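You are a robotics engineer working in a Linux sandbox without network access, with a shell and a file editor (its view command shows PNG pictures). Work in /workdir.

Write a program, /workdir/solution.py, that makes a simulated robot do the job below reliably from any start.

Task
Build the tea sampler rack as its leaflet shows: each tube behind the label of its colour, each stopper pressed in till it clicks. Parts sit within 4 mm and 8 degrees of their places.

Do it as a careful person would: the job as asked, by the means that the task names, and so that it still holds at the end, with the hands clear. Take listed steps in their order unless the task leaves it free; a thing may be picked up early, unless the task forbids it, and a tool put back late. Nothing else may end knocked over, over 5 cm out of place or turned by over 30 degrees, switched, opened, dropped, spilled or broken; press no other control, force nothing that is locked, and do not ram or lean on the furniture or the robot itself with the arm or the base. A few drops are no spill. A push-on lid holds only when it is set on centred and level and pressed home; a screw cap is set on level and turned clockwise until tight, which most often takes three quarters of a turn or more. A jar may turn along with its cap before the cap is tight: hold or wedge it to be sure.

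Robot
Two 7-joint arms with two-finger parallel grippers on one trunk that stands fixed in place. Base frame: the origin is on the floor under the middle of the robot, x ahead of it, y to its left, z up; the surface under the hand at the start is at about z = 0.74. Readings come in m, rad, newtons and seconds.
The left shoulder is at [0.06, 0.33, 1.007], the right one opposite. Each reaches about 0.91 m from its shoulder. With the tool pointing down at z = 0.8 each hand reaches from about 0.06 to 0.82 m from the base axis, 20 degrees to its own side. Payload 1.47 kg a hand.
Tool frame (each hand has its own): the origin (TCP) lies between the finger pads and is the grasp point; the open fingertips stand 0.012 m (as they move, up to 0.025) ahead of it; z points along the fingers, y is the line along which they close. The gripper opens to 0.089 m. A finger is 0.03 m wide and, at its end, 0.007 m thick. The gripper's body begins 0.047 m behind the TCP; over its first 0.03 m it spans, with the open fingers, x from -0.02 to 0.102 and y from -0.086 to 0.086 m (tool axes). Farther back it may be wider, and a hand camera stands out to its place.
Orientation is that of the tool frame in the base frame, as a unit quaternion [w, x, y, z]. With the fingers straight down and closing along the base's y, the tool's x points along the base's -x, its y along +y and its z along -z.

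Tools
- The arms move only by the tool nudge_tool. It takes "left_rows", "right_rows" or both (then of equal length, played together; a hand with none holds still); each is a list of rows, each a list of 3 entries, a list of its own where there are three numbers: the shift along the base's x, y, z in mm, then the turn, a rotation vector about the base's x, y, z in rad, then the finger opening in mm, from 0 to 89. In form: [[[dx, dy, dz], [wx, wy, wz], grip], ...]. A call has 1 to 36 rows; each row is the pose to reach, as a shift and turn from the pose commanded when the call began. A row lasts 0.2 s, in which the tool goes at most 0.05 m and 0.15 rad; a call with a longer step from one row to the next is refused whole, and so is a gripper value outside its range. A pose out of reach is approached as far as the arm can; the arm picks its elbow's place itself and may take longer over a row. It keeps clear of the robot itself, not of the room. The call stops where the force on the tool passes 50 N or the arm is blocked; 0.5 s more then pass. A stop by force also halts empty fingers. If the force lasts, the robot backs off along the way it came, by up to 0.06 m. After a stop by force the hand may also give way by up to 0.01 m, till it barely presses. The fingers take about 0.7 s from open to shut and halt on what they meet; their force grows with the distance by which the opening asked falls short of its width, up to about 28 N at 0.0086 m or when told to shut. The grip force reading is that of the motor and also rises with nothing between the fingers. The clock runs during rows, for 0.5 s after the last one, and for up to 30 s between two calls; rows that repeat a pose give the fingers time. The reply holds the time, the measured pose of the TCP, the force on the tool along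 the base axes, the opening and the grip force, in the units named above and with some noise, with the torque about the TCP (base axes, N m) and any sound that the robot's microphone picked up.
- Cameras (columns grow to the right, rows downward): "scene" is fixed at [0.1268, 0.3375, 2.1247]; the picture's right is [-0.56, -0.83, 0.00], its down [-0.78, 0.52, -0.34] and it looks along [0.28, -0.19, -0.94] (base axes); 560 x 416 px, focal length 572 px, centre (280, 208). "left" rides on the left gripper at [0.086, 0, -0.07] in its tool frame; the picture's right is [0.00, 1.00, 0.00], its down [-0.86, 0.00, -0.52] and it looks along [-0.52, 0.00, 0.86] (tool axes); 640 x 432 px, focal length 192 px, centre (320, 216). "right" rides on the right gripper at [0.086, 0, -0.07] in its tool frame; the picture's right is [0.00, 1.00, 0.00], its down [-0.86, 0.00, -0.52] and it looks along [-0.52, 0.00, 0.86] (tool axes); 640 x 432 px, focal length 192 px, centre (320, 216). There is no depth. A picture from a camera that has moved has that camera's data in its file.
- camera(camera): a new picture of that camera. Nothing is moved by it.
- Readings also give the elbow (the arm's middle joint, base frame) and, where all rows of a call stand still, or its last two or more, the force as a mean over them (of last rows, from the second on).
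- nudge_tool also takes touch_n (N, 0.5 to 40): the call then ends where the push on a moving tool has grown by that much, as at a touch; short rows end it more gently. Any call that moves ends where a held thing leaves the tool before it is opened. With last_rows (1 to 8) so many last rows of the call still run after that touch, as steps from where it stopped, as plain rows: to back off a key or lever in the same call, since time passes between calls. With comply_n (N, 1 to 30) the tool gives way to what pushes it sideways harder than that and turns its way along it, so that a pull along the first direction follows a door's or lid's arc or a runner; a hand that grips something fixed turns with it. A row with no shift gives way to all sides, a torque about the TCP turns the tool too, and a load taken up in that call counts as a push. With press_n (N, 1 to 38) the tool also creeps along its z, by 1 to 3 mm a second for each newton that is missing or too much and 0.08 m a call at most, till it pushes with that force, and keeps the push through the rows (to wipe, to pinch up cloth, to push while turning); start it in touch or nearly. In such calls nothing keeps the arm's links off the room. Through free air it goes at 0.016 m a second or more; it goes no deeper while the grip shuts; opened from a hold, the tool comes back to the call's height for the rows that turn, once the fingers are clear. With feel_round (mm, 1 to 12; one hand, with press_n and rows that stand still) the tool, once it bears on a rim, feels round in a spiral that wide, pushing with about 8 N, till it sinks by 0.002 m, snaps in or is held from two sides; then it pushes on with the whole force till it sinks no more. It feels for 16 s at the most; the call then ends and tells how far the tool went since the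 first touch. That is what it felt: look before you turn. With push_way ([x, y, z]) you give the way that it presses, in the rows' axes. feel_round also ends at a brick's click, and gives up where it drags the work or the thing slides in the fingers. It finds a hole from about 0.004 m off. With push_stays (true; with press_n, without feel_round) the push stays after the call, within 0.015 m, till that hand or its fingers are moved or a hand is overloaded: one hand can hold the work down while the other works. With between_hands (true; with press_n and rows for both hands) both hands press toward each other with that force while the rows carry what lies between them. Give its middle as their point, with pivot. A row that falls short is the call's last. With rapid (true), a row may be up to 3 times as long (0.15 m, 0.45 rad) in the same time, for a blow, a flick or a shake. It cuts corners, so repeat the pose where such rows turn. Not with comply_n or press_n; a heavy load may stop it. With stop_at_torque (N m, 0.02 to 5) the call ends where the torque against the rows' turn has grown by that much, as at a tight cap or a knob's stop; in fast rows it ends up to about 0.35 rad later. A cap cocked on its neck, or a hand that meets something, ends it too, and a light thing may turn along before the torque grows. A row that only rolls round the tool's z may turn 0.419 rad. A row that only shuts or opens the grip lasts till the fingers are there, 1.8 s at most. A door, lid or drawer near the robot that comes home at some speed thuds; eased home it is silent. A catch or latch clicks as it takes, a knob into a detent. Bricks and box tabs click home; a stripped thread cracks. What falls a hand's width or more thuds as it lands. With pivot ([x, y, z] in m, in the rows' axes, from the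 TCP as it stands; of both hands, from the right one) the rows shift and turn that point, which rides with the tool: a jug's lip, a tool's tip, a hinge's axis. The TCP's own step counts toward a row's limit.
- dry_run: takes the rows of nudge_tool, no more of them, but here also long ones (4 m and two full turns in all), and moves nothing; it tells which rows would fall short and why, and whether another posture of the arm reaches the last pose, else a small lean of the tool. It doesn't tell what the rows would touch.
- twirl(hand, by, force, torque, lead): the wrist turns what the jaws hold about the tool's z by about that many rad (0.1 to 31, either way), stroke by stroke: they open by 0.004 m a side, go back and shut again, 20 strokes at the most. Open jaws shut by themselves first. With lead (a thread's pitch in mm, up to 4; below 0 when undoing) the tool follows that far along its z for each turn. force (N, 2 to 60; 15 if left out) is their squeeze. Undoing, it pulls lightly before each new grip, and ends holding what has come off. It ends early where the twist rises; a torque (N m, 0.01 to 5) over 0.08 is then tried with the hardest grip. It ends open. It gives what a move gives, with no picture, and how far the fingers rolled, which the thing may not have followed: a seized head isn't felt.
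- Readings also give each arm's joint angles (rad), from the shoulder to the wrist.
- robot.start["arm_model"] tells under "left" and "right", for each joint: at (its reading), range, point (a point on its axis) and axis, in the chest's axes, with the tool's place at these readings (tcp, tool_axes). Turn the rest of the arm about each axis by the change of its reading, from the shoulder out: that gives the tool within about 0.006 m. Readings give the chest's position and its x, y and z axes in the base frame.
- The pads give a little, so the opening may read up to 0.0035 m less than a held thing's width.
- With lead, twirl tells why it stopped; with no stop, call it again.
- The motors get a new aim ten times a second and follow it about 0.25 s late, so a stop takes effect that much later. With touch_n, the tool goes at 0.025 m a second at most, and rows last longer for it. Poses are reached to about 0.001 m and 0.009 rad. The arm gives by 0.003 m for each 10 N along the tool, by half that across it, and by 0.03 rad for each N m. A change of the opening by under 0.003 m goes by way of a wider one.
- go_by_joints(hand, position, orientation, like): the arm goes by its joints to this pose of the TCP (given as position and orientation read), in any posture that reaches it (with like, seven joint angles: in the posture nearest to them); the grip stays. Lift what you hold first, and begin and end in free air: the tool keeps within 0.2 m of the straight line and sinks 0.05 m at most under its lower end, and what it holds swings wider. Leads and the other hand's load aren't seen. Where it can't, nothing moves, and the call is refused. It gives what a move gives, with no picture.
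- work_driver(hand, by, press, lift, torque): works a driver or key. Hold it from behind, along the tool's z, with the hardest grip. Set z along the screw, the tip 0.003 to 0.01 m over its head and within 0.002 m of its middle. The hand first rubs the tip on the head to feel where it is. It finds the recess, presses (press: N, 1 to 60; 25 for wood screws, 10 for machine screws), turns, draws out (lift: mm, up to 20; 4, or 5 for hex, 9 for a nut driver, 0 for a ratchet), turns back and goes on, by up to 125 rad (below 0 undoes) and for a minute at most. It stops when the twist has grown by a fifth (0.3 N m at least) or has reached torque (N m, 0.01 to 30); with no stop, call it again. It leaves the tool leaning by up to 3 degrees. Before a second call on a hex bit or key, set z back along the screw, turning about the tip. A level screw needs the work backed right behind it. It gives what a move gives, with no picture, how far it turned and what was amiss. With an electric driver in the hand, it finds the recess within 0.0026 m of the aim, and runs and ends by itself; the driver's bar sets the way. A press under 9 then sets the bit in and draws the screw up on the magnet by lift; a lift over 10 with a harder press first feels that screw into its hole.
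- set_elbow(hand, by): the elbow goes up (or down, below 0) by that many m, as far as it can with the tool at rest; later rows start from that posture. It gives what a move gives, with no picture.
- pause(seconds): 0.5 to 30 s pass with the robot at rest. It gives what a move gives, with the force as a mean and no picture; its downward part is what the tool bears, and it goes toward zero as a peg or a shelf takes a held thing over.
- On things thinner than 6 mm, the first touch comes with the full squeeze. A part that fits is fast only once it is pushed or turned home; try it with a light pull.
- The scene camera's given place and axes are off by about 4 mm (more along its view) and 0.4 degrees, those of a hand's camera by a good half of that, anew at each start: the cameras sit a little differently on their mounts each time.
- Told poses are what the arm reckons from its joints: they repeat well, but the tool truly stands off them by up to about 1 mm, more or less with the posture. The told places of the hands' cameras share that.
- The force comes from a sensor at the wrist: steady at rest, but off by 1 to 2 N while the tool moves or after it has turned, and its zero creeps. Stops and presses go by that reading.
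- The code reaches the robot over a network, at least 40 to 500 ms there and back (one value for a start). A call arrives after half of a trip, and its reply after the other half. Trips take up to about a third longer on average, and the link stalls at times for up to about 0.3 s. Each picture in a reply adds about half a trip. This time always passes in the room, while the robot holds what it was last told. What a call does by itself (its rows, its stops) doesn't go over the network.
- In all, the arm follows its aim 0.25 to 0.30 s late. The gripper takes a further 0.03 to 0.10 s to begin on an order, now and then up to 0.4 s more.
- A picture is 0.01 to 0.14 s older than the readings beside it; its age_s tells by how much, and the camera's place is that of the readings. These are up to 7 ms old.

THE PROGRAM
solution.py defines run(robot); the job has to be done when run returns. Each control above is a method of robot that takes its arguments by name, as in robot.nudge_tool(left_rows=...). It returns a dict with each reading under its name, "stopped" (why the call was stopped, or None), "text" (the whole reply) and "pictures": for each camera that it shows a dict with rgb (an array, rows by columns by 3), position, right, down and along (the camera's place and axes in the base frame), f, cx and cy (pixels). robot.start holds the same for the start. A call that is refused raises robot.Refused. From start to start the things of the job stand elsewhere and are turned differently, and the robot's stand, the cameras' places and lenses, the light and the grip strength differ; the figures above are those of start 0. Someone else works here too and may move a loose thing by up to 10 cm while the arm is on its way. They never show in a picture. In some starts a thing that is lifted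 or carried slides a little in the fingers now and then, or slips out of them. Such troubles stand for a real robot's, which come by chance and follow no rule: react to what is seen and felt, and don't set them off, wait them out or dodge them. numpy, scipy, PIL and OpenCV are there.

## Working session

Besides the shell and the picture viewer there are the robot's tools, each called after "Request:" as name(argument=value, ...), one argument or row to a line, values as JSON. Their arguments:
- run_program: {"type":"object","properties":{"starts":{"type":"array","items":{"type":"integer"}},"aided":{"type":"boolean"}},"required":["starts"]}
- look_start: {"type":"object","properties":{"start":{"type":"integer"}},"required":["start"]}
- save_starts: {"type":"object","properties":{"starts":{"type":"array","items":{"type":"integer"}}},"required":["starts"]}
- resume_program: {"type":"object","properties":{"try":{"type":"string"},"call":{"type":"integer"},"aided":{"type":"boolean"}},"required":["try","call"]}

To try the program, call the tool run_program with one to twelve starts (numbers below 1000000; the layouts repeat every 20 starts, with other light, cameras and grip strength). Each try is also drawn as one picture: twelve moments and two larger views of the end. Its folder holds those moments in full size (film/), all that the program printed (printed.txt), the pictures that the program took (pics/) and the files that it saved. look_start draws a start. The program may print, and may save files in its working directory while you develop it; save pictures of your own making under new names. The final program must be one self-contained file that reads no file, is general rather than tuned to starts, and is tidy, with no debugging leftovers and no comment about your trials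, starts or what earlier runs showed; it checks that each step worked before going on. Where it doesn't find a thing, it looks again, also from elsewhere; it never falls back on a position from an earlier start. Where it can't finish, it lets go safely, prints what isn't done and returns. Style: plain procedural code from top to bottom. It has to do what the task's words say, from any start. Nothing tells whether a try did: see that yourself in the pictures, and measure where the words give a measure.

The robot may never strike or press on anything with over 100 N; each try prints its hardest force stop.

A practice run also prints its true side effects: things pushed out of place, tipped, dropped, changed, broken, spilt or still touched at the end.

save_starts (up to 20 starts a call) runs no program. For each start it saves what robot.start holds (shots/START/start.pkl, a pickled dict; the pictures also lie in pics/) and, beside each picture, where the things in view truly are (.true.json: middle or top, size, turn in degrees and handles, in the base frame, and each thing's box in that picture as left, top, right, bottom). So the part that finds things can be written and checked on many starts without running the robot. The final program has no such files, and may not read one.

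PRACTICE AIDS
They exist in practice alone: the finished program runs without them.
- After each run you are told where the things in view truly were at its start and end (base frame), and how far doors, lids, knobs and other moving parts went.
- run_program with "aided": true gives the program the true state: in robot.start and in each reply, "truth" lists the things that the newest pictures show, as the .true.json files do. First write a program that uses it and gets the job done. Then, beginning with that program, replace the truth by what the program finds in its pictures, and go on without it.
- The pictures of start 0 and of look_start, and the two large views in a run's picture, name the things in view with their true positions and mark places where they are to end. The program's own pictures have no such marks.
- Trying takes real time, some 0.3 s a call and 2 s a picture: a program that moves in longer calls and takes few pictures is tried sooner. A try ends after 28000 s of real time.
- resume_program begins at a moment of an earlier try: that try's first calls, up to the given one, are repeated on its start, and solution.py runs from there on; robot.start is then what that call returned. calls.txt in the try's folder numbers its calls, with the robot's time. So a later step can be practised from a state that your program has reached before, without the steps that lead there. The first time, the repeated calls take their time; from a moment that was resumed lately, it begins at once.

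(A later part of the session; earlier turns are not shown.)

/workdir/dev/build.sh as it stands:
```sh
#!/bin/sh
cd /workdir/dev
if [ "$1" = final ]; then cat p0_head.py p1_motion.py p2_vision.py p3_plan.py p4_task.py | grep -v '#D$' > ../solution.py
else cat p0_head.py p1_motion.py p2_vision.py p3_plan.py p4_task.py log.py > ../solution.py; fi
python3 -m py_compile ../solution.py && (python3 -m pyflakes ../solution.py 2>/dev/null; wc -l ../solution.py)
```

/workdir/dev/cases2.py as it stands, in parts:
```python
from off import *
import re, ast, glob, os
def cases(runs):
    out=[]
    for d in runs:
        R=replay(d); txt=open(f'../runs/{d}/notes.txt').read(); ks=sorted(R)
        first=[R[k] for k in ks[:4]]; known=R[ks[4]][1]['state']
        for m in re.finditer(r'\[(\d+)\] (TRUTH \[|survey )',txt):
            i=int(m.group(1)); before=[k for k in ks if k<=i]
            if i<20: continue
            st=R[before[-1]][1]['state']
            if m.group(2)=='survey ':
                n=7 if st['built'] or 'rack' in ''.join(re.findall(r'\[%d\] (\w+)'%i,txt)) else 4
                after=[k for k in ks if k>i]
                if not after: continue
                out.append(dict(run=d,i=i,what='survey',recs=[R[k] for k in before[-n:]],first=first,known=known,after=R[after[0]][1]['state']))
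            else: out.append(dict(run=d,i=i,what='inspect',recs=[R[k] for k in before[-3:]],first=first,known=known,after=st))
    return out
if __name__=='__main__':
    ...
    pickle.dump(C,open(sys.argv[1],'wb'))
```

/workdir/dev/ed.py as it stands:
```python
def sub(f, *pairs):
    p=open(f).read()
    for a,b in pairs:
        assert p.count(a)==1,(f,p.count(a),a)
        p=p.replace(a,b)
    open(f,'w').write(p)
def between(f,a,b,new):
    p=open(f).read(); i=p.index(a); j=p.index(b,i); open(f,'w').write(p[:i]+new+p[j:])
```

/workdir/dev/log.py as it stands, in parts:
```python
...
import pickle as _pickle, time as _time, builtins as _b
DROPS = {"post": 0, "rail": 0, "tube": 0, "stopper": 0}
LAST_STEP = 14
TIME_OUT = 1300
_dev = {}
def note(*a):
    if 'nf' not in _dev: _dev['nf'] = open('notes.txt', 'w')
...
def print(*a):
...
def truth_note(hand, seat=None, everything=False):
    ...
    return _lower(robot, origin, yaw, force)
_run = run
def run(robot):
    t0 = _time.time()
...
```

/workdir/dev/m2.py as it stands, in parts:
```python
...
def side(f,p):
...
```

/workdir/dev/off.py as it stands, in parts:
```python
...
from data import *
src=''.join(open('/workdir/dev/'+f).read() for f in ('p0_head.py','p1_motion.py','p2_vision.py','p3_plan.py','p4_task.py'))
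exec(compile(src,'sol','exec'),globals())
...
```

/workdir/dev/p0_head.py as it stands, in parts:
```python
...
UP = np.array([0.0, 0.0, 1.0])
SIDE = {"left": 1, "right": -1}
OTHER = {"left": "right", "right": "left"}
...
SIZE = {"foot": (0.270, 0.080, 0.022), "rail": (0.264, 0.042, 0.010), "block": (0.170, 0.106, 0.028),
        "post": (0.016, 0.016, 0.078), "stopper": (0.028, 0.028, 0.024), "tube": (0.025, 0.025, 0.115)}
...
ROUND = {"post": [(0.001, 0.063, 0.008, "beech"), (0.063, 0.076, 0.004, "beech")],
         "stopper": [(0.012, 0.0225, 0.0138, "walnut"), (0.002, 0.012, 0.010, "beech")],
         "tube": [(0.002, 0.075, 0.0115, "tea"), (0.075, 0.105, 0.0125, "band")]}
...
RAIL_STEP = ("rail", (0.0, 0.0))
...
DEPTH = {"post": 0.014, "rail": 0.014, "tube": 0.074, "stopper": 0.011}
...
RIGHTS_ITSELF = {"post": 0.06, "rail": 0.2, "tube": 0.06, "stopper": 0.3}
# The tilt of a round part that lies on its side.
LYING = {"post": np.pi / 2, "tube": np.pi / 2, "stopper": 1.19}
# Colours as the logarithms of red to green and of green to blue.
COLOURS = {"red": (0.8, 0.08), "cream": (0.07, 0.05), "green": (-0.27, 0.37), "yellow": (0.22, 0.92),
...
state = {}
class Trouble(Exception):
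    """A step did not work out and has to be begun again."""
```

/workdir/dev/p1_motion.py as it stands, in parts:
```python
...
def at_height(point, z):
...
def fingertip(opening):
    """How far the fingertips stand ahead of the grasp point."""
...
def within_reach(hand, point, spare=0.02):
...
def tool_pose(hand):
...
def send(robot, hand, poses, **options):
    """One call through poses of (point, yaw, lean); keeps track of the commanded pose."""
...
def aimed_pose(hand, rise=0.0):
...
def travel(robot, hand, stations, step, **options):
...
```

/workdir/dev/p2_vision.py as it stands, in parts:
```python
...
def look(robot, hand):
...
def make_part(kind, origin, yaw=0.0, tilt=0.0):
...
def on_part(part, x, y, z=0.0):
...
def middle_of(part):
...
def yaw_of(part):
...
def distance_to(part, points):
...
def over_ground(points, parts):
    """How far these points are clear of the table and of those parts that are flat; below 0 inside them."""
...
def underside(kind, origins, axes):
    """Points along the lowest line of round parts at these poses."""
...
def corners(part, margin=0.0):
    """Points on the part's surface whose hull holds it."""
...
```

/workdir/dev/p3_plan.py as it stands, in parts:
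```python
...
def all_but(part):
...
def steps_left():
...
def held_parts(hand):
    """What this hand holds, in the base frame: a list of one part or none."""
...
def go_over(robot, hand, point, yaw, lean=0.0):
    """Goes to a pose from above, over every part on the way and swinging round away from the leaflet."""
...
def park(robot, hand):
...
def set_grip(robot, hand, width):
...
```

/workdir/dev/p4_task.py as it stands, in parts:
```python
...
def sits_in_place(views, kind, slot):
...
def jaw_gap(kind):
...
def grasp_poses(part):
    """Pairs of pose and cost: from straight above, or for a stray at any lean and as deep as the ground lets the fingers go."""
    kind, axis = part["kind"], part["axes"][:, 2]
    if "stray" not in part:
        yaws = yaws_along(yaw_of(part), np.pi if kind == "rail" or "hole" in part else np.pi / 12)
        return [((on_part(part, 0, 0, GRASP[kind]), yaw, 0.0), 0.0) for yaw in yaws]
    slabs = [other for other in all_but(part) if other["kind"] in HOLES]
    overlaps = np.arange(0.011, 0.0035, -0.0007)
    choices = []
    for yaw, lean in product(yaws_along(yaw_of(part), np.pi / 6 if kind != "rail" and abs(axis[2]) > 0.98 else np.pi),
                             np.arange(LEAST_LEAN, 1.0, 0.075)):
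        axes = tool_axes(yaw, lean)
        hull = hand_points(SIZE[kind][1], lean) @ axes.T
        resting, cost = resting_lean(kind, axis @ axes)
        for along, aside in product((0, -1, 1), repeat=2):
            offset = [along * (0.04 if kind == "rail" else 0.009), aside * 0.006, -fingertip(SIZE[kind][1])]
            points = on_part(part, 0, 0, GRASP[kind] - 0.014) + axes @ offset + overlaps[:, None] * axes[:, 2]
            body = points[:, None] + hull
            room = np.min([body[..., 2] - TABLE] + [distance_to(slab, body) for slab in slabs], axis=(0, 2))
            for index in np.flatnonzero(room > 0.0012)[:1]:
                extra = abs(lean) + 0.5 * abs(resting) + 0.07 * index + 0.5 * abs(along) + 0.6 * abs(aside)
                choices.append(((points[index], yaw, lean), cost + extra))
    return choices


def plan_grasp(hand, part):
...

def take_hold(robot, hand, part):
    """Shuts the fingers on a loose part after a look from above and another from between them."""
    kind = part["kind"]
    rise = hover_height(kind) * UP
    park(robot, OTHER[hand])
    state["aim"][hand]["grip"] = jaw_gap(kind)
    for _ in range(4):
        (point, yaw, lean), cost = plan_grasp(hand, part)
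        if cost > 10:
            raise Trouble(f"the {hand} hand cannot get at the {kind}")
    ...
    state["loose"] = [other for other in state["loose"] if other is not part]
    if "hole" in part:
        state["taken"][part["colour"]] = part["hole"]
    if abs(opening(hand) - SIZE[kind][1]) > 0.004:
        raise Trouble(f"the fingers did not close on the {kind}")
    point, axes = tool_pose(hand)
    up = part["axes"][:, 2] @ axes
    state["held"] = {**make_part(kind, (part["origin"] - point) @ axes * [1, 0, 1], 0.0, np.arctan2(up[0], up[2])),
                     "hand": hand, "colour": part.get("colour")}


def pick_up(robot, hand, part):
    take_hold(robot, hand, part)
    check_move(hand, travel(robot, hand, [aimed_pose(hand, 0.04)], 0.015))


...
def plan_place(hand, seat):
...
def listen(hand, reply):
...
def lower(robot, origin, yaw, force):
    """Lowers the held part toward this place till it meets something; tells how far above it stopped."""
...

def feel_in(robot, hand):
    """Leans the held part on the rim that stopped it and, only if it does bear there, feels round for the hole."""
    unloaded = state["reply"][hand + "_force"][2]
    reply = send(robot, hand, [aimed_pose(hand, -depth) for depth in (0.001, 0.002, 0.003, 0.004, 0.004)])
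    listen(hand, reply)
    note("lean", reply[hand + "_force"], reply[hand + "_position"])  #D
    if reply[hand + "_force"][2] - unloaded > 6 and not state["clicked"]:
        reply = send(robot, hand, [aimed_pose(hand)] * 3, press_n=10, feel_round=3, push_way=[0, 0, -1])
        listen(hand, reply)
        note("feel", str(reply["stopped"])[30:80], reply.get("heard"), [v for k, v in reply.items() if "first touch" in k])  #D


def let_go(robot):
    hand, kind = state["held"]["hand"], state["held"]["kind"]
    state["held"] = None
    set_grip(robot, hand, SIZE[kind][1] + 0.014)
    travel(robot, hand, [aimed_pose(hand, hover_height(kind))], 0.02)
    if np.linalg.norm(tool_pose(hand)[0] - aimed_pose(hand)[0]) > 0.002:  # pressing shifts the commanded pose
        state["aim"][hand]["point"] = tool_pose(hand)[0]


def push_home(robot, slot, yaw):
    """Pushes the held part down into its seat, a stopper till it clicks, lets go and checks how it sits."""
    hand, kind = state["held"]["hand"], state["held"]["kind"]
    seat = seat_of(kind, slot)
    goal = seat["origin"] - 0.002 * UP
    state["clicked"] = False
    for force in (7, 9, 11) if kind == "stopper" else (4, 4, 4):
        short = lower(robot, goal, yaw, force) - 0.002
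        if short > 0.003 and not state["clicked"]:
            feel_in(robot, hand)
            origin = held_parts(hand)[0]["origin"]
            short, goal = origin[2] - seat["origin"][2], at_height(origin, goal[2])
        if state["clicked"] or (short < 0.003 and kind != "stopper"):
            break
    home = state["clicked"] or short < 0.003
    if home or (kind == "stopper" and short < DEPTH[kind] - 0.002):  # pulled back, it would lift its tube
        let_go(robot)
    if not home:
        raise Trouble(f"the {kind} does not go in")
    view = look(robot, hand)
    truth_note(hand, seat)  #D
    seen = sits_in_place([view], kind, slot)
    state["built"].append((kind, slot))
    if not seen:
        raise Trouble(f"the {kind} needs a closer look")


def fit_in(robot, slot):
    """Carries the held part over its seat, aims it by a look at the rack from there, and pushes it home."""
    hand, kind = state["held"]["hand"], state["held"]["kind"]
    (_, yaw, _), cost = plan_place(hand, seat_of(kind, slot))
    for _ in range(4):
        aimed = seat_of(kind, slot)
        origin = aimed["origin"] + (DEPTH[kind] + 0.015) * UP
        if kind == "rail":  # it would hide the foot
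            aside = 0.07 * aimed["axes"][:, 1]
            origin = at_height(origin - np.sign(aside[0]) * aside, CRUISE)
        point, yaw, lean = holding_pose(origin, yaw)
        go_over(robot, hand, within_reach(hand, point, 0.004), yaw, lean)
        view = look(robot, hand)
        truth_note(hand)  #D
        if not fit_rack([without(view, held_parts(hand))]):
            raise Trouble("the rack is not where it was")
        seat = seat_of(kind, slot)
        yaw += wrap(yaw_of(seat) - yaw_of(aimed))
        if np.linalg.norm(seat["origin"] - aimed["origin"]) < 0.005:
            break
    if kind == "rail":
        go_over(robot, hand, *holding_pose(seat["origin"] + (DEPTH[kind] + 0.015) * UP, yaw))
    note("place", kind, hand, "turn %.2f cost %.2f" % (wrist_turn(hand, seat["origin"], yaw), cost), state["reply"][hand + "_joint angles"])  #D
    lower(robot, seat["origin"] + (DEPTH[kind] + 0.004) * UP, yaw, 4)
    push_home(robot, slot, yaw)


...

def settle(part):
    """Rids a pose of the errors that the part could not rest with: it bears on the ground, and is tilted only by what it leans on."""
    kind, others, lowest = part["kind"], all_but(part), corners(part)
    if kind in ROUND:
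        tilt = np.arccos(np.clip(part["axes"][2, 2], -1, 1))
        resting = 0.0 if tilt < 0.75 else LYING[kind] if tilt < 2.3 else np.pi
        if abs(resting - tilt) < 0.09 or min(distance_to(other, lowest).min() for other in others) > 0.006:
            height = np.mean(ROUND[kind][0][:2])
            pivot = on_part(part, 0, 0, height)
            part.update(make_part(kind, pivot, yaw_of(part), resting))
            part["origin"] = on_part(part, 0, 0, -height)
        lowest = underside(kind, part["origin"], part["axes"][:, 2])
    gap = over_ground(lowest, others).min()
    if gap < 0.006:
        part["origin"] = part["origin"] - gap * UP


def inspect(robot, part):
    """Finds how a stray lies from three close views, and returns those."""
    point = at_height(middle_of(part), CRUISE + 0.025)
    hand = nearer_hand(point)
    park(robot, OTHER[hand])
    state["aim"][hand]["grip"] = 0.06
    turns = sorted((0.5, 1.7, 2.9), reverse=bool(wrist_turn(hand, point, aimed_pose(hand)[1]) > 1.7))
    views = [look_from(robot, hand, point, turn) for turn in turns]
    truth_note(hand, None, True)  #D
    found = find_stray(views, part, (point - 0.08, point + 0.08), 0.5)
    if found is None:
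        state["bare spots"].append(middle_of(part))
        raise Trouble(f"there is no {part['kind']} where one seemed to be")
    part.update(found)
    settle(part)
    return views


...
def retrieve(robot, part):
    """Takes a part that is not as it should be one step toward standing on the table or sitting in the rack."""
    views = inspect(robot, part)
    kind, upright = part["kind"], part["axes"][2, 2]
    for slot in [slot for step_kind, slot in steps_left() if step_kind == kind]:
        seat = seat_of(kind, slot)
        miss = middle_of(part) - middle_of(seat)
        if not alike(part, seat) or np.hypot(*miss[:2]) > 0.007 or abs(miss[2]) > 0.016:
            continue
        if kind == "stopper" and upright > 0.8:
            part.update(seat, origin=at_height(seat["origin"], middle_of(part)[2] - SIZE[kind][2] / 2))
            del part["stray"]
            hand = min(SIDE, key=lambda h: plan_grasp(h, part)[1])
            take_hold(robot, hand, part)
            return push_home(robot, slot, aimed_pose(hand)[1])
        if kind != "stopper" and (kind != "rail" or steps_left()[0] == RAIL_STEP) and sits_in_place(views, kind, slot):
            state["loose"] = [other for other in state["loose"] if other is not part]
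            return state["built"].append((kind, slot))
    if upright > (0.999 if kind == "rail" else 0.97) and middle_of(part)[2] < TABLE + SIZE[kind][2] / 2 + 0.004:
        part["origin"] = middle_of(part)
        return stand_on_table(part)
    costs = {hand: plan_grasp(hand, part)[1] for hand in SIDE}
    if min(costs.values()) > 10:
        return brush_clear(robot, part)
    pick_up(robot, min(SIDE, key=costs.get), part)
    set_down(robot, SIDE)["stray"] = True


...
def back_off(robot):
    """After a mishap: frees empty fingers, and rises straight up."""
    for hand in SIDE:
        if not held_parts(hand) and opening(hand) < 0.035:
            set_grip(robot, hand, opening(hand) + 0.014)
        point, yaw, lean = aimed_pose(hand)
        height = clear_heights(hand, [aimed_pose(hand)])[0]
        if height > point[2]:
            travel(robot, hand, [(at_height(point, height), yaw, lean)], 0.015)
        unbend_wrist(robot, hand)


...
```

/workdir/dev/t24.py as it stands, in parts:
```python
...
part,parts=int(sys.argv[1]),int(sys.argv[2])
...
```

```bash
cd /workdir/dev; python3 - <<'E'
from ed import *
between('p4_task.py','def feel_in(','def let_go(','')
between('p4_task.py','def push_home(','def fit_in(','''def push_home(robot, seat, yaw):
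    """Pushes the held part into its seat: gently, then firmly, then feeling round for the hole. Tells how far short it ends."""
    hand, kind = state["held"]["hand"], state["held"]["kind"]
    for force in (5, 10):
        short = lower(robot, seat["origin"] - 0.002 * UP, yaw, force) - 0.002
        if state["clicked"] or (short < 0.003 and kind != "stopper"):
            return short
    if short > 0.004:
        listen(hand, send(robot, hand, [aimed_pose(hand)] * 3, press_n=10, feel_round=3, push_way=[0, 0, -1]))
        note("feel", str(state["reply"]["stopped"])[30:80], state["reply"].get("heard"), [v for k, v in state["reply"].items() if "first touch" in k])  #D
    return held_parts(hand)[0]["origin"][2] - seat["origin"][2]


def press_stopper(robot, hand, seat):
    """Presses with the shut fingertips on a stopper in its tube's mouth, till it clicks or proves to be all the way in."""
    (_, yaw, _), _ = plan_place(hand, seat)
    top = on_part(seat, 0, 0, SIZE["stopper"][2] + fingertip(0.0))
    park(robot, OTHER[hand])
    go_over(robot, hand, top + 0.03 * UP, yaw)
    set_grip(robot, hand, 0.0)
    reply = travel(robot, hand, [(top - 0.004 * UP, yaw, 0.0)], 0.002, touch_n=20)
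    home = "snap" in str(reply.get("heard")) or (tool_pose(hand)[0][2] < top[2] + 0.001 and reply[hand + "_force"][2] > 4)
    note("press", np.round(1000 * (tool_pose(hand)[0] - top), 1), reply[hand + "_force"], reply.get("heard"), reply["stopped"])  #D
    travel(robot, hand, [(top + 0.03 * UP, yaw, 0.0)], 0.01)
    set_grip(robot, hand, jaw_gap("stopper"))
    if not home:
        raise Trouble("the stopper does not click in")


''')
sub('p4_task.py',
('''    push_home(robot, slot, yaw)


def plan_set_down''','''    state["clicked"] = False
    if push_home(robot, seat, yaw) > (DEPTH[kind] - 0.002 if kind == "stopper" else 0.004):  # a stopper pulled back would lift its tube
        raise Trouble(f"the {kind} does not go in")
    let_go(robot)
    if kind == "stopper" and not state["clicked"]:
        press_stopper(robot, hand, seat)
    view = look(robot, hand)
    truth_note(hand, seat)  #D
    seen = sits_in_place([view], kind, slot)
    state["built"].append((kind, slot))
    if not seen:
        raise Trouble(f"the {kind} needs a closer look")


def plan_set_down'''),
('''and pushes it home."""''','''pushes it home and checks how it sits."""'''),
('''    set_grip(robot, hand, SIZE[kind][1] + 0.014)
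    travel''','''    set_grip(robot, hand, SIZE[kind][1] + 0.014)
    state["clicked"] |= "snap" in str(state["reply"].get("heard"))
    travel'''),
('''        if kind == "stopper" and upright > 0.8:
            part.update(seat, origin=at_height(seat["origin"], middle_of(part)[2] - SIZE[kind][2] / 2))
            del part["stray"]
            hand = min(SIDE, key=lambda h: plan_grasp(h, part)[1])
            take_hold(robot, hand, part)
            return push_home(robot, slot, aimed_pose(hand)[1])
        if kind != "stopper" and (kind != "rail" or steps_left()[0] == RAIL_STEP) and sits_in_place(views, kind, slot):
            state["loose"] = [other for other in state["loose"] if other is not part]
            return state["built"].append((kind, slot))
''','''        if kind == "stopper" and upright > 0.8:
            press_stopper(robot, min(SIDE, key=lambda hand: plan_place(hand, seat)[1]), seat)
        elif kind == "stopper" or (kind == "rail" and steps_left()[0] != RAIL_STEP) or not sits_in_place(views, kind, slot):
            continue
        state["loose"] = [other for other in state["loose"] if other is not part]
        return state["built"].append((kind, slot))
'''),
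('''def take_hold(robot, hand, part):
    """Shuts the fingers on a loose part after a look from above and another from between them."""''',
'''def pick_up(robot, hand, part):
    """Shuts the fingers on a loose part after a look from above and another from between them, and lifts it."""'''),
('''"colour": part.get("colour")}


def pick_up(robot, hand, part):
    take_hold(robot, hand, part)
''','''"colour": part.get("colour")}
'''),
('''    overlaps = np.arange(0.011, 0.0035, -0.0007)
''','''    on_end = kind != "rail" and abs(axis[2]) > 0.98
    overlaps = np.arange(0.011, -0.002 if on_end else 0.0035, -0.0007)
'''),
('''np.pi / 6 if kind != "rail" and abs(axis[2]) > 0.98 else np.pi),
                             np.arange''','''np.pi / 6 if on_end else np.pi), np.arange'''),
('''    for hand in SIDE:
        park(robot, hand)


def run''','''    for hand in SIDE:
        point, yaw, _ = aimed_pose(hand)
        go_over(robot, hand, within_reach(hand, at_height(point, 1.06)), yaw)


def run'''),
('''        resting = 0.0 if tilt < 0.75 else LYING[kind] if tilt < 2.3 else np.pi
''','''        resting = 0.0 if tilt < 0.75 else STOPPER_ON_SIDE if kind == "stopper" and tilt < 1.4 else np.pi / 2 if tilt < 2.3 else np.pi
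'''),
('''    gap = over_ground(lowest, others).min()
''','''    gap = over_ground(lowest, others).min() - 0.001 * (kind in ROUND and abs(part["axes"][2, 2]) > 0.99)
'''))
sub('p0_head.py',('''# The tilt of a round part that lies on its side.
LYING = {"post": np.pi / 2, "tube": np.pi / 2, "stopper": 1.19}
''','''# The tilt of a stopper that rests on the rims of its head and its plug.
STOPPER_ON_SIDE = 1.19
'''))
E
cat t24.py
```

```text
from off import *
import off, time
part,parts=int(sys.argv[1]),int(sys.argv[2])
def plan(p,tag):
    off.note=lambda *a:None
    if p['kind'] in ROUND:
        if abs(p["axes"][2, 2]) < 0.09: p.update(make_part(p["kind"], at_height(p["origin"], middle_of(p)[2]), yaw_of(p), np.pi / 2))
        h=over_ground(underside(p["kind"], p["origin"], p["axes"][:, 2]), all_but(p)).min()
        if h<0.006: p['origin']=p['origin']-h*UP
    state['loose'].append(p); t1=time.time()
    plans={h:plan_grasp(h,p) for h in SIDE}; hand=min(SIDE,key=lambda h:plans[h][1]); pose,cost=plans[hand]; t2=time.time()
    if cost>10: print(tag,'cost %.1f BRUSH'%cost); return
    A=tool_axes(*pose[1:]); up=p['axes'][:,2]@A
    state['held']={**make_part(p['kind'],(p['origin']-pose[0])@A*[1,0,1],0.0,np.arctan2(up[0],up[2])),'hand':hand}
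    state['loose'].pop(); state['aim'][hand].update(point=pose[0],yaw=pose[1],lean=pose[2])
    L=[]
    off.note=lambda *a:L.extend(a)
    plan_set_down(SIDE); t3=time.time()
    print(tag,hand,'cost %.1f lean %.2f turn %.1f tip %.0f'%(cost,pose[2],wrist_turn(hand,pose[0],pose[1]),1000*(placed(hand_points(SIZE[p['kind']][1]),pose)[:,2].min()-TABLE)),'|',L[-1],'| %.1f %.1f'%(t2-t1,t3-t2),flush=True)
if sys.argv[3]=='009':
  for c in pickle.load(open('cases.pkl','rb'))[part::parts]:
    T=np.array(c['t']['centre'])
    if T[0]>0.8: continue
    off.note=lambda *a:None
    R=replay(c['run']); first=[R[k] for k in sorted(R)[:4]]; kn=R[sorted(R)[4]][1]['state']
    fv=[restore(r) for r in first]
    vs=[restore(r) for r in c['recs']]
    for v in fv: place_camera(v,state['correction'][v['hand']])
    state['first views']=[without(v,[p for p in kn['loose'] if p['kind']!='block']) for v in fv]
    state.setdefault('awkward',[]); state.setdefault('table spots',[at_height(p['origin'],TABLE) for p in kn['loose']])
    tr={}
    for r in c['ov']+c['recs']:
        for t in r[1]['truth']: tr[(t['name'],tuple(np.round(np.array(t['centre'])/0.004)))]=t
    state['loose']=[]
    for t in tr.values():
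        k=t['name'].split()[-1]
        if k in SIZE and k!='foot' and t['tilt']<3 and np.linalg.norm(np.array(t['centre'])-T)>0.005:
            o=np.array(t['centre']); 
            if k=='block': o[2]=TABLE+0.014
            state['loose'].append({**make_part(k,o-SIZE[k][2]/2*UP,np.radians(t['yaw'])),'colour':t['name'].split()[0] if k=='tube' else None})
    like={'kind':c['kind'],'colour':c['colour']}
    p=find_stray(vs,like,(T-0.05,T+0.05),0.2); tag='%s %s t%d'%(c['run'][9:],c['colour'] or c['kind'],c['t']['tilt'])
    if p is None: print(tag,'NONE'); continue
    plan(p,tag+'/%.0f e%.0f s%.2f'%(np.degrees(np.arccos(p['axes'][2,2])),1000*np.linalg.norm(middle_of(p)-T),p['score']))
else:
  exec(open('t22.py').read().split("off.note=lambda *a:None")[1].split("seen=set()")[0])
  for c in [c for c in pickle.load(open(sys.argv[3],'rb')) if c['what']=='inspect'][part::parts]:
    off.note=lambda *a:None
    vs,strays=setup(c); state['bare spots']=[]
    s=[p for p in c['after']['loose'] if 'stray' in p][0]; pt=middle_of(s)
    strays=[t for t in strays if np.hypot(*(pt-t['centre'])[:2])<0.06]
    if len(strays)!=1 or not strays[0]['tilt']: continue
    p=find_stray(vs,s,(pt-0.08,pt+0.08),0.4); t=strays[0]; tag='%s:%d t%d z%.3f'%(c['run'][9:],c['i'],t['tilt'],t['centre'][2])
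    if p is None: print(tag,'NONE'); continue
    plan(p,tag+' e%.0f s%.2f'%(1000*np.linalg.norm(middle_of(p)-t['centre']),p['score']))
```

```bash
cd /workdir/dev; python3 - <<'E'
from ed import *
between('p4_task.py','def settle(','def inspect(','''def settle(part):
    """Rids a pose of errors that the part could not rest with: it bears on the ground, and is tilted only by what it leans on."""
    kind, others = part["kind"], all_but(part)
    if kind in ROUND:
        tilt = np.arccos(np.clip(part["axes"][2, 2], -1, 1))
        on_side = STOPPER_ON_SIDE if kind == "stopper" and tilt < 1.4 else np.pi / 2
        resting = 0.0 if tilt < 0.75 else on_side if tilt < 2.3 else np.pi
        if abs(resting - tilt) < 0.09 or min(distance_to(other, corners(part)).min() for other in others) > 0.006:
            height = np.mean(ROUND[kind][0][:2])
            part.update(make_part(kind, on_part(part, 0, 0, height), yaw_of(part), resting))
            part["origin"] = on_part(part, 0, 0, -height)
    tilted = kind in ROUND and abs(part["axes"][2, 2]) < 0.99
    gap = over_ground(underside(kind, part["origin"], part["axes"][:, 2]) if tilted else corners(part), others).min()
    if gap < 0.006:
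        part["origin"] = part["origin"] - gap * UP


''')
s=open('t24.py').read(); a=s.index("    if p['kind'] in ROUND:"); b=s.index("    state['loose'].append(p)")
open('t24.py','w').write(s[:a]+"    settle(p)\n"+s[b:])
E
python3 cases2.py c015.pkl '015_start100'; python3 t24.py 0 3 c015.pkl; python3 t24.py 0 1 c014.pkl 2>&1 | cut -c1-150
```

```text
16 14
100:299 t180 z0.752 e2 s0.97 left cost 6.3 lean -0.60 turn 1.4 tip 2 | turn 2.22 lean 0.90 cost 2.27 | 11.4 0.6
100:344 t180 z0.752 e2 s0.94 left cost 6.5 lean -0.60 turn 1.7 tip 2 | turn 2.22 lean 0.90 cost 2.23 | 12.8 0.7
100:389 t180 z0.752 e2 s0.95 right cost 6.2 lean 0.97 turn 2.9 tip 2 | turn 0.77 lean -0.60 cost 0.74 | 12.8 0.5
100:434 t180 z0.752 e2 s0.95 left cost 6.3 lean -0.60 turn 1.5 tip 2 | turn 2.22 lean 0.90 cost 2.25 | 11.6 0.6
16:195 t68 z0.753 e1 s1.00 right cost 1.2 lean -0.23 turn 4.4 tip 2 | turn 3.14 lean 0.90 cost 0.94 | 1.4 0.3
16:394 t68 z0.753 e1 s1.00 right cost 1.0 lean -0.15 turn 0.8 tip 2 | turn 3.14 lean 0.90 cost 0.98 | 1.4 0.4
9:117 t90 z0.753 e1 s0.85 right cost 2.2 lean -0.30 turn 1.8 tip 2 | turn 3.05 lean 1.27 cost 1.63 | 1.4 0.3
9:149 t90 z0.753 e2 s0.82 right cost 2.2 lean -0.30 turn 1.8 tip 2 | turn 3.05 lean 1.27 cost 1.67 | 1.7 0.4
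3:102 t90 z0.748 e1 s0.86 right cost 2.8 lean -0.45 turn 5.2 tip 2 | turn 4.71 lean 1.12 cost 2.83 | 1.6 0.4
3:137 t90 z0.748 e1 s0.78 right cost 2.3 lean -0.45 turn 2.1 tip 2 | turn 1.96 lean 1.12 cost 2.66 | 1.6 0.4
3:239 t90 z0.755 NONE
16:422 t90 z0.754 e27 s0.46 right cost 0.3 lean -0.00 turn 1.4 tip 35 | turn 1.49 lean -0.00 cost 0.46 | 9.9 0.4
```

```bash
cd /workdir/dev; python3 - <<'E'
from ed import *
sub('log.py',('"tube": 0, "stopper": 0','"tube": 0, "stopper": 2'),
('_run = run\n','''EARLY = True
_push_home = push_home
def push_home(robot, seat, yaw):
    n = _dev['pushes'] = _dev.get('pushes', 0) + (seat['kind'] == 'stopper')
    if EARLY and n in (1, 2):
        _push_home(robot, {**seat, 'origin': seat['origin'] + (0.007 if n == 1 else 0.0095) * UP}, yaw); note('EARLY', state['clicked'])
        return 0.005
    short = _push_home(robot, seat, yaw)
    if EARLY and n == 3: state['clicked'] = False; note('DEAF')
    return short
_run = run
'''),('TIME_OUT = 1300','TIME_OUT = 1600'))
E
./build.sh
```

```text
1654 ../solution.py
```

Request:
run_program(
  starts=[110,111,112,113,114],
  aided=true,
)

```text
start 110: the program ran to its end; ended at 779 s after 362 calls; force stops 0; side effects: none; picture: runs/016_start110/film.png
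truly, at the start (base frame, m): slate rack foot middle [0.476, 0.063, 0.751], turned 70.0 degrees; rack post middle [0.351, -0.176, 0.779], turned -119.0 degrees; rack post middle [0.414, -0.142, 0.779], turned -106.0 degrees; rack rail middle [0.624, -0.008, 0.745], turned -89.0 degrees; red sample tube middle [0.504, 0.285, 0.803], turned -93.0 degrees; cream sample tube middle [0.45, 0.318, 0.803], turned -93.0 degrees; green sample tube middle [0.507, 0.345, 0.803], turned -93.0 degrees; yellow sample tube middle [0.453, 0.378, 0.803], turned -93.0 degrees; blue sample tube middle [0.51, 0.405, 0.803], turned -93.0 degrees; tube stopper middle [0.624, -0.188, 0.752], turned -98.0 degrees; tube stopper middle [0.451, -0.24, 0.752], turned -103.0 degrees; tube stopper middle [0.498, -0.336, 0.752], turned -124.0 degrees; tube stopper middle [0.537, -0.111, 0.752], turned -89.0 degrees; tube stopper middle [0.512, -0.165, 0.752], turned -66.0 degrees; filling block middle [0.479, 0.346, 0.754], turned -93.0 degrees; leaflet middle [0.781, -0.17, 0.873], turned 90.0 degrees
truly, at the end (base frame, m): slate rack foot middle [0.476, 0.063, 0.751], turned 70.0 degrees; rack post middle [0.435, -0.048, 0.787], turned -109.0 degrees; rack post middle [0.517, 0.173, 0.787], turned -66.0 degrees; rack rail middle [0.477, 0.063, 0.817], turned -110.0 degrees; red sample tube middle [0.447, -0.016, 0.805], turned -111.0 degrees; cream sample tube middle [0.462, 0.024, 0.805], turned -111.0 degrees; green sample tube middle [0.476, 0.063, 0.805], turned -111.0 degrees; yellow sample tube middle [0.491, 0.102, 0.805], turned -110.0 degrees; blue sample tube middle [0.505, 0.142, 0.805], turned -110.0 degrees; tube stopper middle [0.505, 0.142, 0.864], turned 168.0 degrees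; tube stopper middle [0.476, 0.063, 0.864], turned 139.0 degrees; tube stopper middle [0.447, -0.016, 0.864], turned -142.0 degrees; tube stopper middle [0.491, 0.102, 0.864], turned -123.0 degrees; tube stopper middle [0.462, 0.024, 0.864], turned -51.0 degrees; filling block middle [0.479, 0.346, 0.754], turned -93.0 degrees; leaflet middle [0.781, -0.17, 0.873], turned 90.0 degrees
[360] The rack is built.
built 13, t=779, real 921 s

start 111: the program ran to its end; ended at 934 s after 409 calls; force stops 0; side effects: none; picture: runs/016_start111/film.png
truly, at the start (base frame, m): slate rack foot middle [0.382, 0.308, 0.751], turned 92.0 degrees; rack post middle [0.485, -0.072, 0.779], turned -128.0 degrees; rack post middle [0.41, -0.072, 0.779], turned -125.0 degrees; rack rail middle [0.555, 0.134, 0.745], turned -55.0 degrees; red sample tube middle [0.611, 0.332, 0.803], turned -63.0 degrees; cream sample tube middle [0.548, 0.333, 0.803], turned -63.0 degrees; green sample tube middle [0.584, 0.385, 0.803], turned -63.0 degrees; yellow sample tube middle [0.521, 0.387, 0.803], turned -63.0 degrees; blue sample tube middle [0.557, 0.439, 0.803], turned -63.0 degrees; tube stopper middle [0.635, -0.129, 0.752], turned -90.0 degrees; tube stopper middle [0.479, -0.125, 0.752], turned -54.0 degrees; tube stopper middle [0.441, -0.259, 0.752], turned -82.0 degrees; tube stopper middle [0.527, -0.199, 0.752], turned -88.0 degrees; tube stopper middle [0.493, -0.266, 0.752], turned -95.0 degrees; leaflet middle [0.781, -0.12, 0.873], turned 90.0 degrees; filling block middle [0.559, 0.373, 0.754], turned -63.0 degrees
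truly, at the end (base frame, m): slate rack foot middle [0.382, 0.308, 0.751], turned 92.0 degrees; rack post middle [0.378, 0.426, 0.787], turned -66.0 degrees; rack post middle [0.386, 0.19, 0.787], turned 44.0 degrees; rack rail middle [0.383, 0.308, 0.817], turned -88.0 degrees; red sample tube middle [0.386, 0.224, 0.805], turned -88.0 degrees; cream sample tube middle [0.384, 0.266, 0.805], turned -88.0 degrees; green sample tube middle [0.383, 0.308, 0.805], turned -87.0 degrees; yellow sample tube middle [0.38, 0.349, 0.805], turned -88.0 degrees; blue sample tube middle [0.38, 0.392, 0.805], turned -87.0 degrees; tube stopper middle [0.38, 0.392, 0.864], turned -57.0 degrees; tube stopper middle [0.386, 0.224, 0.864], turned -19.0 degrees; tube stopper middle [0.384, 0.266, 0.864], turned -8.0 degrees; tube stopper middle [0.38, 0.349, 0.864], turned 5.0 degrees; tube stopper middle [0.383, 0.308, 0.864], turned -2.0 degrees; filling block middle [0.559, 0.373, 0.754], turned -63.0 degrees
[190] Trouble: the stopper is not where it was.
[408] The rack is built.
built 13, t=934, real 1075 s

start 112: the program ran to its end; ended at 770 s after 332 calls; force stops 0; side effects: none; picture: runs/016_start112/film.png
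truly, at the start (base frame, m): slate rack foot middle [0.365, -0.031, 0.751], turned 104.0 degrees; rack post middle [0.415, -0.26, 0.779], turned -113.0 degrees; rack post middle [0.458, -0.211, 0.779], turned -69.0 degrees; rack rail middle [0.52, -0.05, 0.745], turned -99.0 degrees; red sample tube middle [0.521, 0.186, 0.803], turned -80.0 degrees; cream sample tube middle [0.461, 0.206, 0.803], turned -80.0 degrees; green sample tube middle [0.511, 0.245, 0.803], turned -80.0 degrees; yellow sample tube middle [0.451, 0.265, 0.803], turned -80.0 degrees; blue sample tube middle [0.501, 0.305, 0.803], turned -80.0 degrees; tube stopper middle [0.512, -0.235, 0.752], turned -102.0 degrees; tube stopper middle [0.42, -0.357, 0.752], turned -97.0 degrees; tube stopper middle [0.378, -0.423, 0.752], turned 99.0 degrees; tube stopper middle [0.584, -0.25, 0.752], turned -91.0 degrees; tube stopper middle [0.558, -0.341, 0.752], turned -107.0 degrees; filling block middle [0.483, 0.241, 0.754], turned -80.0 degrees; leaflet middle [0.731, 0.211, 0.873], turned -94.0 degrees
truly, at the end (base frame, m): slate rack foot middle [0.365, -0.031, 0.751], turned 104.0 degrees; rack post middle [0.337, 0.083, 0.787], turned -175.0 degrees; rack rail middle [0.366, -0.032, 0.817], turned -76.0 degrees; red sample tube middle [0.385, -0.113, 0.805], turned -76.0 degrees; cream sample tube middle [0.375, -0.073, 0.805], turned -76.0 degrees; green sample tube middle [0.366, -0.031, 0.805], turned -77.0 degrees; yellow sample tube middle [0.356, 0.009, 0.805], turned -76.0 degrees; blue sample tube middle [0.345, 0.05, 0.805], turned -76.0 degrees; tube stopper middle [0.375, -0.073, 0.864], turned -108.0 degrees; tube stopper middle [0.366, -0.031, 0.864], turned -62.0 degrees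; tube stopper middle [0.385, -0.113, 0.864], turned -52.0 degrees; tube stopper middle [0.345, 0.05, 0.864], turned -153.0 degrees; tube stopper middle [0.356, 0.009, 0.864], turned -137.0 degrees; filling block middle [0.483, 0.241, 0.754], turned -80.0 degrees
[331] The rack is built.
built 13, t=769, real 894 s

start 113: the program ran to its end; ended at 766 s after 349 calls; force stops 0; side effects: none; picture: runs/016_start113/film.png
truly, at the start (base frame, m): slate rack foot middle [0.374, -0.024, 0.751], turned -126.0 degrees; rack post middle [0.317, -0.235, 0.779], turned -116.0 degrees; rack post middle [0.416, -0.301, 0.779], turned -82.0 degrees; rack rail middle [0.546, -0.052, 0.745], turned -94.0 degrees; red sample tube middle [0.544, 0.197, 0.803], turned -73.0 degrees; cream sample tube middle [0.481, 0.209, 0.803], turned -73.0 degrees; green sample tube middle [0.526, 0.255, 0.803], turned -73.0 degrees; yellow sample tube middle [0.464, 0.267, 0.803], turned -73.0 degrees; blue sample tube middle [0.508, 0.312, 0.803], turned -73.0 degrees; tube stopper middle [0.37, -0.271, 0.752], turned 63.0 degrees; tube stopper middle [0.424, -0.236, 0.752], turned -75.0 degrees; tube stopper middle [0.367, -0.348, 0.752], turned -106.0 degrees; tube stopper middle [0.472, -0.21, 0.752], turned -93.0 degrees; tube stopper middle [0.539, -0.28, 0.752], turned -59.0 degrees; filling block middle [0.499, 0.246, 0.754], turned -73.0 degrees; leaflet middle [0.726, 0.301, 0.873], turned -84.0 degrees
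truly, at the end (base frame, m): slate rack foot middle [0.374, -0.024, 0.751], turned -126.0 degrees; rack post middle [0.305, -0.12, 0.787], turned -107.0 degrees; rack post middle [0.444, 0.071, 0.787], turned -28.0 degrees; rack rail middle [0.375, -0.024, 0.817], turned -126.0 degrees; red sample tube middle [0.424, 0.044, 0.805], turned -127.0 degrees; cream sample tube middle [0.399, 0.01, 0.805], turned -127.0 degrees; green sample tube middle [0.374, -0.024, 0.805], turned -126.0 degrees; yellow sample tube middle [0.35, -0.058, 0.805], turned -134.0 degrees; blue sample tube middle [0.325, -0.092, 0.805], turned -128.0 degrees; tube stopper middle [0.399, 0.01, 0.864], turned -160.0 degrees; tube stopper middle [0.374, -0.024, 0.864], turned 129.0 degrees; tube stopper middle [0.35, -0.058, 0.864], turned -143.0 degrees; tube stopper middle [0.424, 0.044, 0.864], turned -43.0 degrees; tube stopper middle [0.325, -0.092, 0.864], turned -158.0 degrees; filling block middle [0.499, 0.246, 0.754], turned -73.0 degrees; leaflet middle [0.726, 0.301, 0.873], turned -84.0 degrees
[347] The rack is built.
built 13, t=766, real 882 s

start 114: the program ran to its end; ended at 1039 s after 392 calls; force stops 0; side effects: none; picture: runs/016_start114/film.png
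truly, at the start (base frame, m): slate rack foot middle [0.295, 0.04, 0.751], turned -71.0 degrees; rack post middle [0.364, -0.125, 0.779], turned -106.0 degrees; rack post middle [0.472, -0.161, 0.779], turned -103.0 degrees; rack rail middle [0.467, 0.026, 0.745], turned -83.0 degrees; red sample tube middle [0.49, 0.25, 0.803], turned -92.0 degrees; cream sample tube middle [0.435, 0.282, 0.803], turned -92.0 degrees; green sample tube middle [0.493, 0.31, 0.803], turned -92.0 degrees; yellow sample tube middle [0.438, 0.342, 0.803], turned -92.0 degrees; blue sample tube middle [0.495, 0.37, 0.803], turned -92.0 degrees; tube stopper middle [0.532, -0.143, 0.752], turned -4.0 degrees; tube stopper middle [0.331, -0.23, 0.752], turned -96.0 degrees; tube stopper middle [0.264, -0.209, 0.752], turned 2.0 degrees; tube stopper middle [0.404, -0.179, 0.752], turned -94.0 degrees; tube stopper middle [0.35, -0.316, 0.752], turned -113.0 degrees; filling block middle [0.465, 0.311, 0.754], turned -92.0 degrees; leaflet middle [0.681, -0.17, 0.873], turned 90.0 degrees
truly, at the end (base frame, m): slate rack foot middle [0.295, 0.04, 0.751], turned -71.0 degrees; rack post middle [0.257, 0.152, 0.787], turned -87.0 degrees; rack rail middle [0.295, 0.041, 0.817], turned -71.0 degrees; red sample tube middle [0.269, 0.12, 0.805], turned -71.0 degrees; cream sample tube middle [0.282, 0.08, 0.805], turned -71.0 degrees; green sample tube middle [0.296, 0.04, 0.805], turned -71.0 degrees; yellow sample tube middle [0.309, 0.001, 0.805], turned -71.0 degrees; blue sample tube middle [0.322, -0.039, 0.805], turned -71.0 degrees; tube stopper middle [0.322, -0.039, 0.864], turned -177.0 degrees; tube stopper middle [0.296, 0.04, 0.864], turned 28.0 degrees; tube stopper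 middle [0.269, 0.12, 0.864], turned 120.0 degrees; tube stopper middle [0.282, 0.08, 0.864], turned -147.0 degrees; tube stopper middle [0.309, 0.001, 0.864], turned 86.0 degrees; filling block middle [0.465, 0.311, 0.754], turned -92.0 degrees
[305] Trouble: the stopper is not between the fingers.
[390] The rack is built.
built 13, t=1038, real 1120 s
```

```bash
cd /workdir/runs; grep -H 'EARLY\|DEAF\|\] press\|\] feel' 016_*/notes.txt | sed 's/016_start//; s/.notes.txt//' | cut -c1-120; for s in 110 111 112 113 114; do grep 'DEV DROP s\|TRUTH \[\|brush\|PRINT\|unbent' 016_start$s/notes.txt | grep -v slipped | cut -c1-110; done
```

```text
110:[87] feel it sank and bears again, or is held from two sides None [[0.0, -0.001, -0.0123]]
110:[273] EARLY False
110:[278] press [ 1.   0.1 -0.6] [-0.3, -0.7, 5.2] snap None
110:[294] EARLY False
110:[299] press [ 1.2  0.4 -0.5] [0.0, 0.0, 4.8] snap None
110:[314] DEAF
110:[319] press [ 0.8  0.8 -0.6] [0.0, -0.5, 4.4] None None
111:[41] feel it sank and bears again, or is held from two sides None [[-0.0023, 0.001, -0.0143]]
111:[59] feel it sank and bears again, or is held from two sides None [[-0.001, 0.0002, -0.0131]]
111:[274] EARLY False
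111:[279] press [ 1.8  0.  -0.8] [-0.4, -0.4, 5.7] snap None
111:[296] EARLY False
111:[301] press [ 1.2 -0.1 -0.7] [-0.1, 0.1, 5.7] snap None
111:[331] DEAF
111:[336] press [ 1.6  0.1 -0.4] [-0.1, -0.2, 5.7] None None
112:[39] feel  it sank and bears again, or is held from two side None [[-0.0004, 0.0003, -0.013]]
112:[56] feel  it sank and bears again, or is held from two side None [[-0.0003, -0.0007, -0.013]]
112:[152] feel it sank and bears again, or is held from two sides None [[0.0002, 0.0012, -0.0127]]
112:[244] EARLY False
112:[249] press [ 0.3  0.8 -1. ] [-0.2, -0.5, 5.8] snap None
112:[266] EARLY False
112:[271] press [ 0.1  1.5 -0.9] [-0.1, 0.0, 5.9] snap None
112:[286] DEAF
112:[291] press [ 0.4  1.7 -0.7] [-0.5, -0.2, 6.1] None None
113:[196] EARLY False
113:[201] press [-0.2 -1.1 -1.2] [-0.5, -0.1, 5.1] snap None
113:[272] EARLY False
113:[277] press [ 1.1 -0.9 -1.2] [-0.3, -0.1, 5.4] snap None
113:[294] DEAF
113:[299] press [ 0.5 -0.8 -1.3] [-0.3, 0.2, 5.0] None None
113:[337] press [ 0.7  0.7 -0.8] [0.1, -0.2, 5.9] snap None
114:[195] EARLY False
114:[200] press [ 0.4 -1.  -0.8] [-0.6, 0.6, 6.1] snap None
114:[292] EARLY False
114:[297] press [ 0.5 -1.3 -0.8] [0.5, 0.0, 5.3] snap None
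114:[336] DEAF
114:[341] press [ 1.6 -1.4 -0.7] [-0.8, 0.8, 6.0] None None
[159] DEV DROP stopper None row 1 of 20 [ 0.452 -0.24   0.782]
[184] TRUTH [('stopper', [0.45, -0.241, 0.752], 0)]
[191] DEV DROP stopper None row 2 of 20 [ 0.452 -0.234  0.782]
[217] TRUTH [('stopper', [0.416, -0.277, 0.752], 180)]
[238] TRUTH [('stopper', [0.422, -0.256, 0.753], 68)]
[254] unbent right [ 0.551 -0.26   1.02 ] [0.551, -0.2598, 1.0196] [0.185, 0.065, -0.044, 1.812, 0.0, 1.269, 0
[261] TRUTH [('stopper', [0.558, -0.26, 0.752], 0)]
[360] PRINT The rack is built.
[160] DEV DROP stopper None row 3 of 28 [ 0.473 -0.104  0.782]
[187] TRUTH [('stopper', [0.475, -0.064, 0.752], 180)]
[190] PRINT Trouble: the stopper is not where it was.
[215] TRUTH [('stopper', [0.556, -0.079, 0.752], 180)]
[231] unbent right [ 0.534 -0.063  1.02 ] [0.5348, -0.0632, 1.0205] [0.468, 0.23, 0.049, 1.599, -0.007, 1.312,
[238] TRUTH [('stopper', [0.54, -0.051, 0.753], 69)]
[254] unbent right [ 0.533 -0.064  1.02 ] [0.5331, -0.0638, 1.0196] [0.506, 0.222, 0.005, 1.614, 0.002, 1.304,
[261] TRUTH [('stopper', [0.537, -0.061, 0.752], 0)]
[408] PRINT The rack is built.
[163] DEV DROP stopper None row 9 of 21 [ 0.405 -0.256  0.81 ]
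[187] TRUTH [('stopper', [0.353, -0.252, 0.752], 180)]
[209] TRUTH [('stopper', [0.43, -0.291, 0.754], 90)]
[225] unbent right [ 0.516 -0.127  1.02 ] [0.5162, -0.1278, 1.0201] [0.37, 0.07, 0.047, 1.806, 0.0, 1.265, -0.
[232] TRUTH [('stopper', [0.518, -0.123, 0.752], 0)]
[331] PRINT The rack is built.
[159] DEV DROP stopper None row 15 of 26 [ 0.402 -0.086  0.871]
[183] TRUTH [('stopper', [0.425, -0.195, 0.752], 0)]
[211] DEV DROP stopper None row 13 of 19 [ 0.407 -0.048  0.878]
[234] TRUTH [('stopper', [0.615, -0.222, 0.754], 90)]
[244] unbent right [ 0.604 -0.224  1.02 ] [0.6037, -0.2247, 1.0203] [0.204, 0.262, -0.014, 1.559, 0.002, 1.321
[257] TRUTH [('stopper', [0.32, -0.242, 0.752], 0)]
[347] PRINT The rack is built.
[156] DEV DROP stopper None row 1 of 26 [ 0.264 -0.21   0.782]
[182] TRUTH [('stopper', [0.265, -0.21, 0.752], 0)]
[211] DEV DROP stopper None row 13 of 24 [ 0.337 -0.037  0.878]
[234] TRUTH [('stopper', [0.498, 0.031, 0.752], 180)]
[250] unbent left [0.457 0.025 1.02 ] [0.4564, 0.0254, 1.0208] [0.586, 0.072, 0.072, 1.801, -0.003, 1.265, -0.
[257] TRUTH [('stopper', [0.466, 0.018, 0.753], 69)]
[273] unbent left [0.456 0.027 1.02 ] [0.456, 0.027, 1.0203] [0.62, 0.068, 0.035, 1.806, -0.002, 1.265, -0.394
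[279] TRUTH [('stopper', [0.459, 0.022, 0.752], 0)]
[305] PRINT Trouble: the stopper is not between the fingers.
[390] PRINT The rack is built.
```

```bash
cd /workdir/runs; python3 - <<'E'
import re,glob,numpy as np
n=0
for f in sorted(glob.glob('01[1456]_*/notes.txt')):
    for m in re.finditer(r'\[(\d+)\] TRUTH held (\w+) \[(.*?)\] tilt (\d+) thought (\d+)',open(f).read()):
        e=np.array(m.group(3).split(),float); n+=1
        if abs(e).max()>1.9 or abs(int(m.group(4))-int(m.group(5)))>2: print(f[:12],m.group(0))
print(n)
E
grep -B6 -A12 'not between' 016_start114/notes.txt | grep -v 'seated\|rack' | cut -c1-330;  grep -B4 -A12 'not where' 015_start101/notes.txt | grep -v 'seated\|rack' | cut -c1-330
```

```text
014_start16/ [63] TRUTH held rail [ 2.3 -0.3  0.5] tilt 0 thought 0
014_start16/ [206] TRUTH held stopper [ 0.3  0.3 -0.8] tilt 16 thought 10
014_start16/ [226] TRUTH held stopper [-1.4 -0.3  0.2] tilt 17 thought 0
014_start16/ [245] TRUTH held stopper [ 1.6 -0.7  0.4] tilt 16 thought 0
014_start16/ [264] TRUTH held stopper [2.6 0.7 0.4] tilt 16 thought 0
014_start16/ [284] TRUTH held stopper [0.3 0.2 0.3] tilt 15 thought 0
014_start16/ [303] TRUTH held stopper [ 2.3 -0.1  0.9] tilt 20 thought 0
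014_start16/ [384] TRUTH held stopper [ 2.5 -0.   1.4] tilt 25 thought 0
014_start16/ [427] TRUTH held stopper [ 1.2 -0.5  0.5] tilt 14 thought 0
014_start3/n [92] TRUTH held post [-5.   0.3 -9.2] tilt 89 thought 90
014_start3/n [148] TRUTH held post [-2.1  0.5  0.4] tilt 1 thought 0
014_start8/n [35] TRUTH held post [2.  0.2 0.2] tilt 0 thought 0
014_start8/n [50] TRUTH held post [ 2.4 -1.  -0.3] tilt 0 thought 0
014_start9/n [58] TRUTH held post [ 2.7  0.2 -0. ] tilt 0 thought 0
015_start101 [35] TRUTH held post [2.6 0.4 0. ] tilt 0 thought 0
015_start101 [50] TRUTH held post [2.2 0.8 0.5] tilt 0 thought 0
015_start101 [261] TRUTH held stopper [ 2.  -0.9  0.6] tilt 0 thought 0
015_start102 [50] TRUTH held post [ 2.2 -0.6 -0.4] tilt 0 thought 0
015_start103 [51] TRUTH held post [ 2.8 -0.2  0.2] tilt 0 thought 0
015_start104 [36] TRUTH held post [2.1 0.3 0.4] tilt 0 thought 0
015_start107 [117] TRUTH held tube [0.  0.3 2.6] tilt 0 thought 0
016_start111 [365] TRUTH held stopper [ 2.  -0.1 -0.1] tilt 2 thought 0
016_start114 [65] TRUTH held rail [0.9 0.8 3.9] tilt 0 thought 0
244
[300] TRUTH seat stopper [ 0.2 -0.6 -0.5] tilt 0 thought 0
[300] == stopper (0.0, 0.0) t=814
[303] stopper  [ 1.  -0.2] agree 0.87 of 61 score 0.41
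[303] pick stopper left turn 2.17 lean 0.00 cost 0.62 [0.853, 0.716, 0.349, 1.513, -0.274, 0.967, -0.808]
[305] stopper  [-0.   0.4] agree 0.77 of 57 score 0.29
[305] PRINT Trouble: the stopper is not between the fingers.
[323] survey ['red', 'cream', 'green', 'yellow', 'blue'] [('bloc', '', [0.464, 0.31], 0.0, ''), ('stop', '', [0.35, -0.318], 1.0, ''), ('stop', '', [0.329, -0.232], 0.93, ''), ('stop', '', [0.531, -0.143], 0.84, '')]
[323] == stopper (0.0, 0.0) t=868
[326] stopper  [0.5 0.5] agree 0.85 of 61 score 0.64
[326] pick stopper left turn 0.86 lean 0.00 cost 0.66 [0.552, 0.867, 0.799, 1.482, -0.674, 1.082, -1.906]
[329] stopper  [ 0.  -0.4] agree 0.82 of 57 score 0.55
[172] == stopper (-0.042, 0.0) t=333
[175] stopper  [-2.5  2.9] agree 0.47 of 59 score 0.00
[175] stopper search [ 18.1 -24. ] agree 0.86 of 63 score 0.91
[178] stopper  [1.3 0.7] agree 0.31 of 61 score 0.00
[178] PRINT Trouble: the stopper is not where it was.
[196] stray? stopper None [ 0.428 -0.536  0.754] tilt 48 score 0.95 True True
[196] stray? stopper None [0.714 0.422 0.765] tilt 101 score 0.41 False True
[196] stray? stopper None [ 0.428 -0.538  0.754] tilt 49 score 0.97 True True
[196] stray? stopper None [0.732 0.443 0.755] tilt 103 score 0.33 True True
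[196] stray? stopper None [ 0.428 -0.537  0.753] tilt 49 score 0.97 True True
```

```bash
cd /workdir/dev; python3 t25.py 016_start114 303,305 stopper
```

```text
303 0.8688524590163934 0.40642652596490336 {'right': array([0.9343075, 1.       , 0.9874972], dtype=float32), 'left': array([0.929973, 1.      , 1.      ], dtype=float32)}
0.6287895 0.53175235 0.51928836 hue 0.113825195 warmth 0.08773581
305 0.7719298245614035 0.28895287481751414 {'right': array([0.9343075, 1.       , 0.9874972], dtype=float32), 'left': array([0.929973, 1.      , 1.      ], dtype=float32)}
0.7669476 0.7026316 0.7155574 hue -0.25152257 warmth 0.032473974
```

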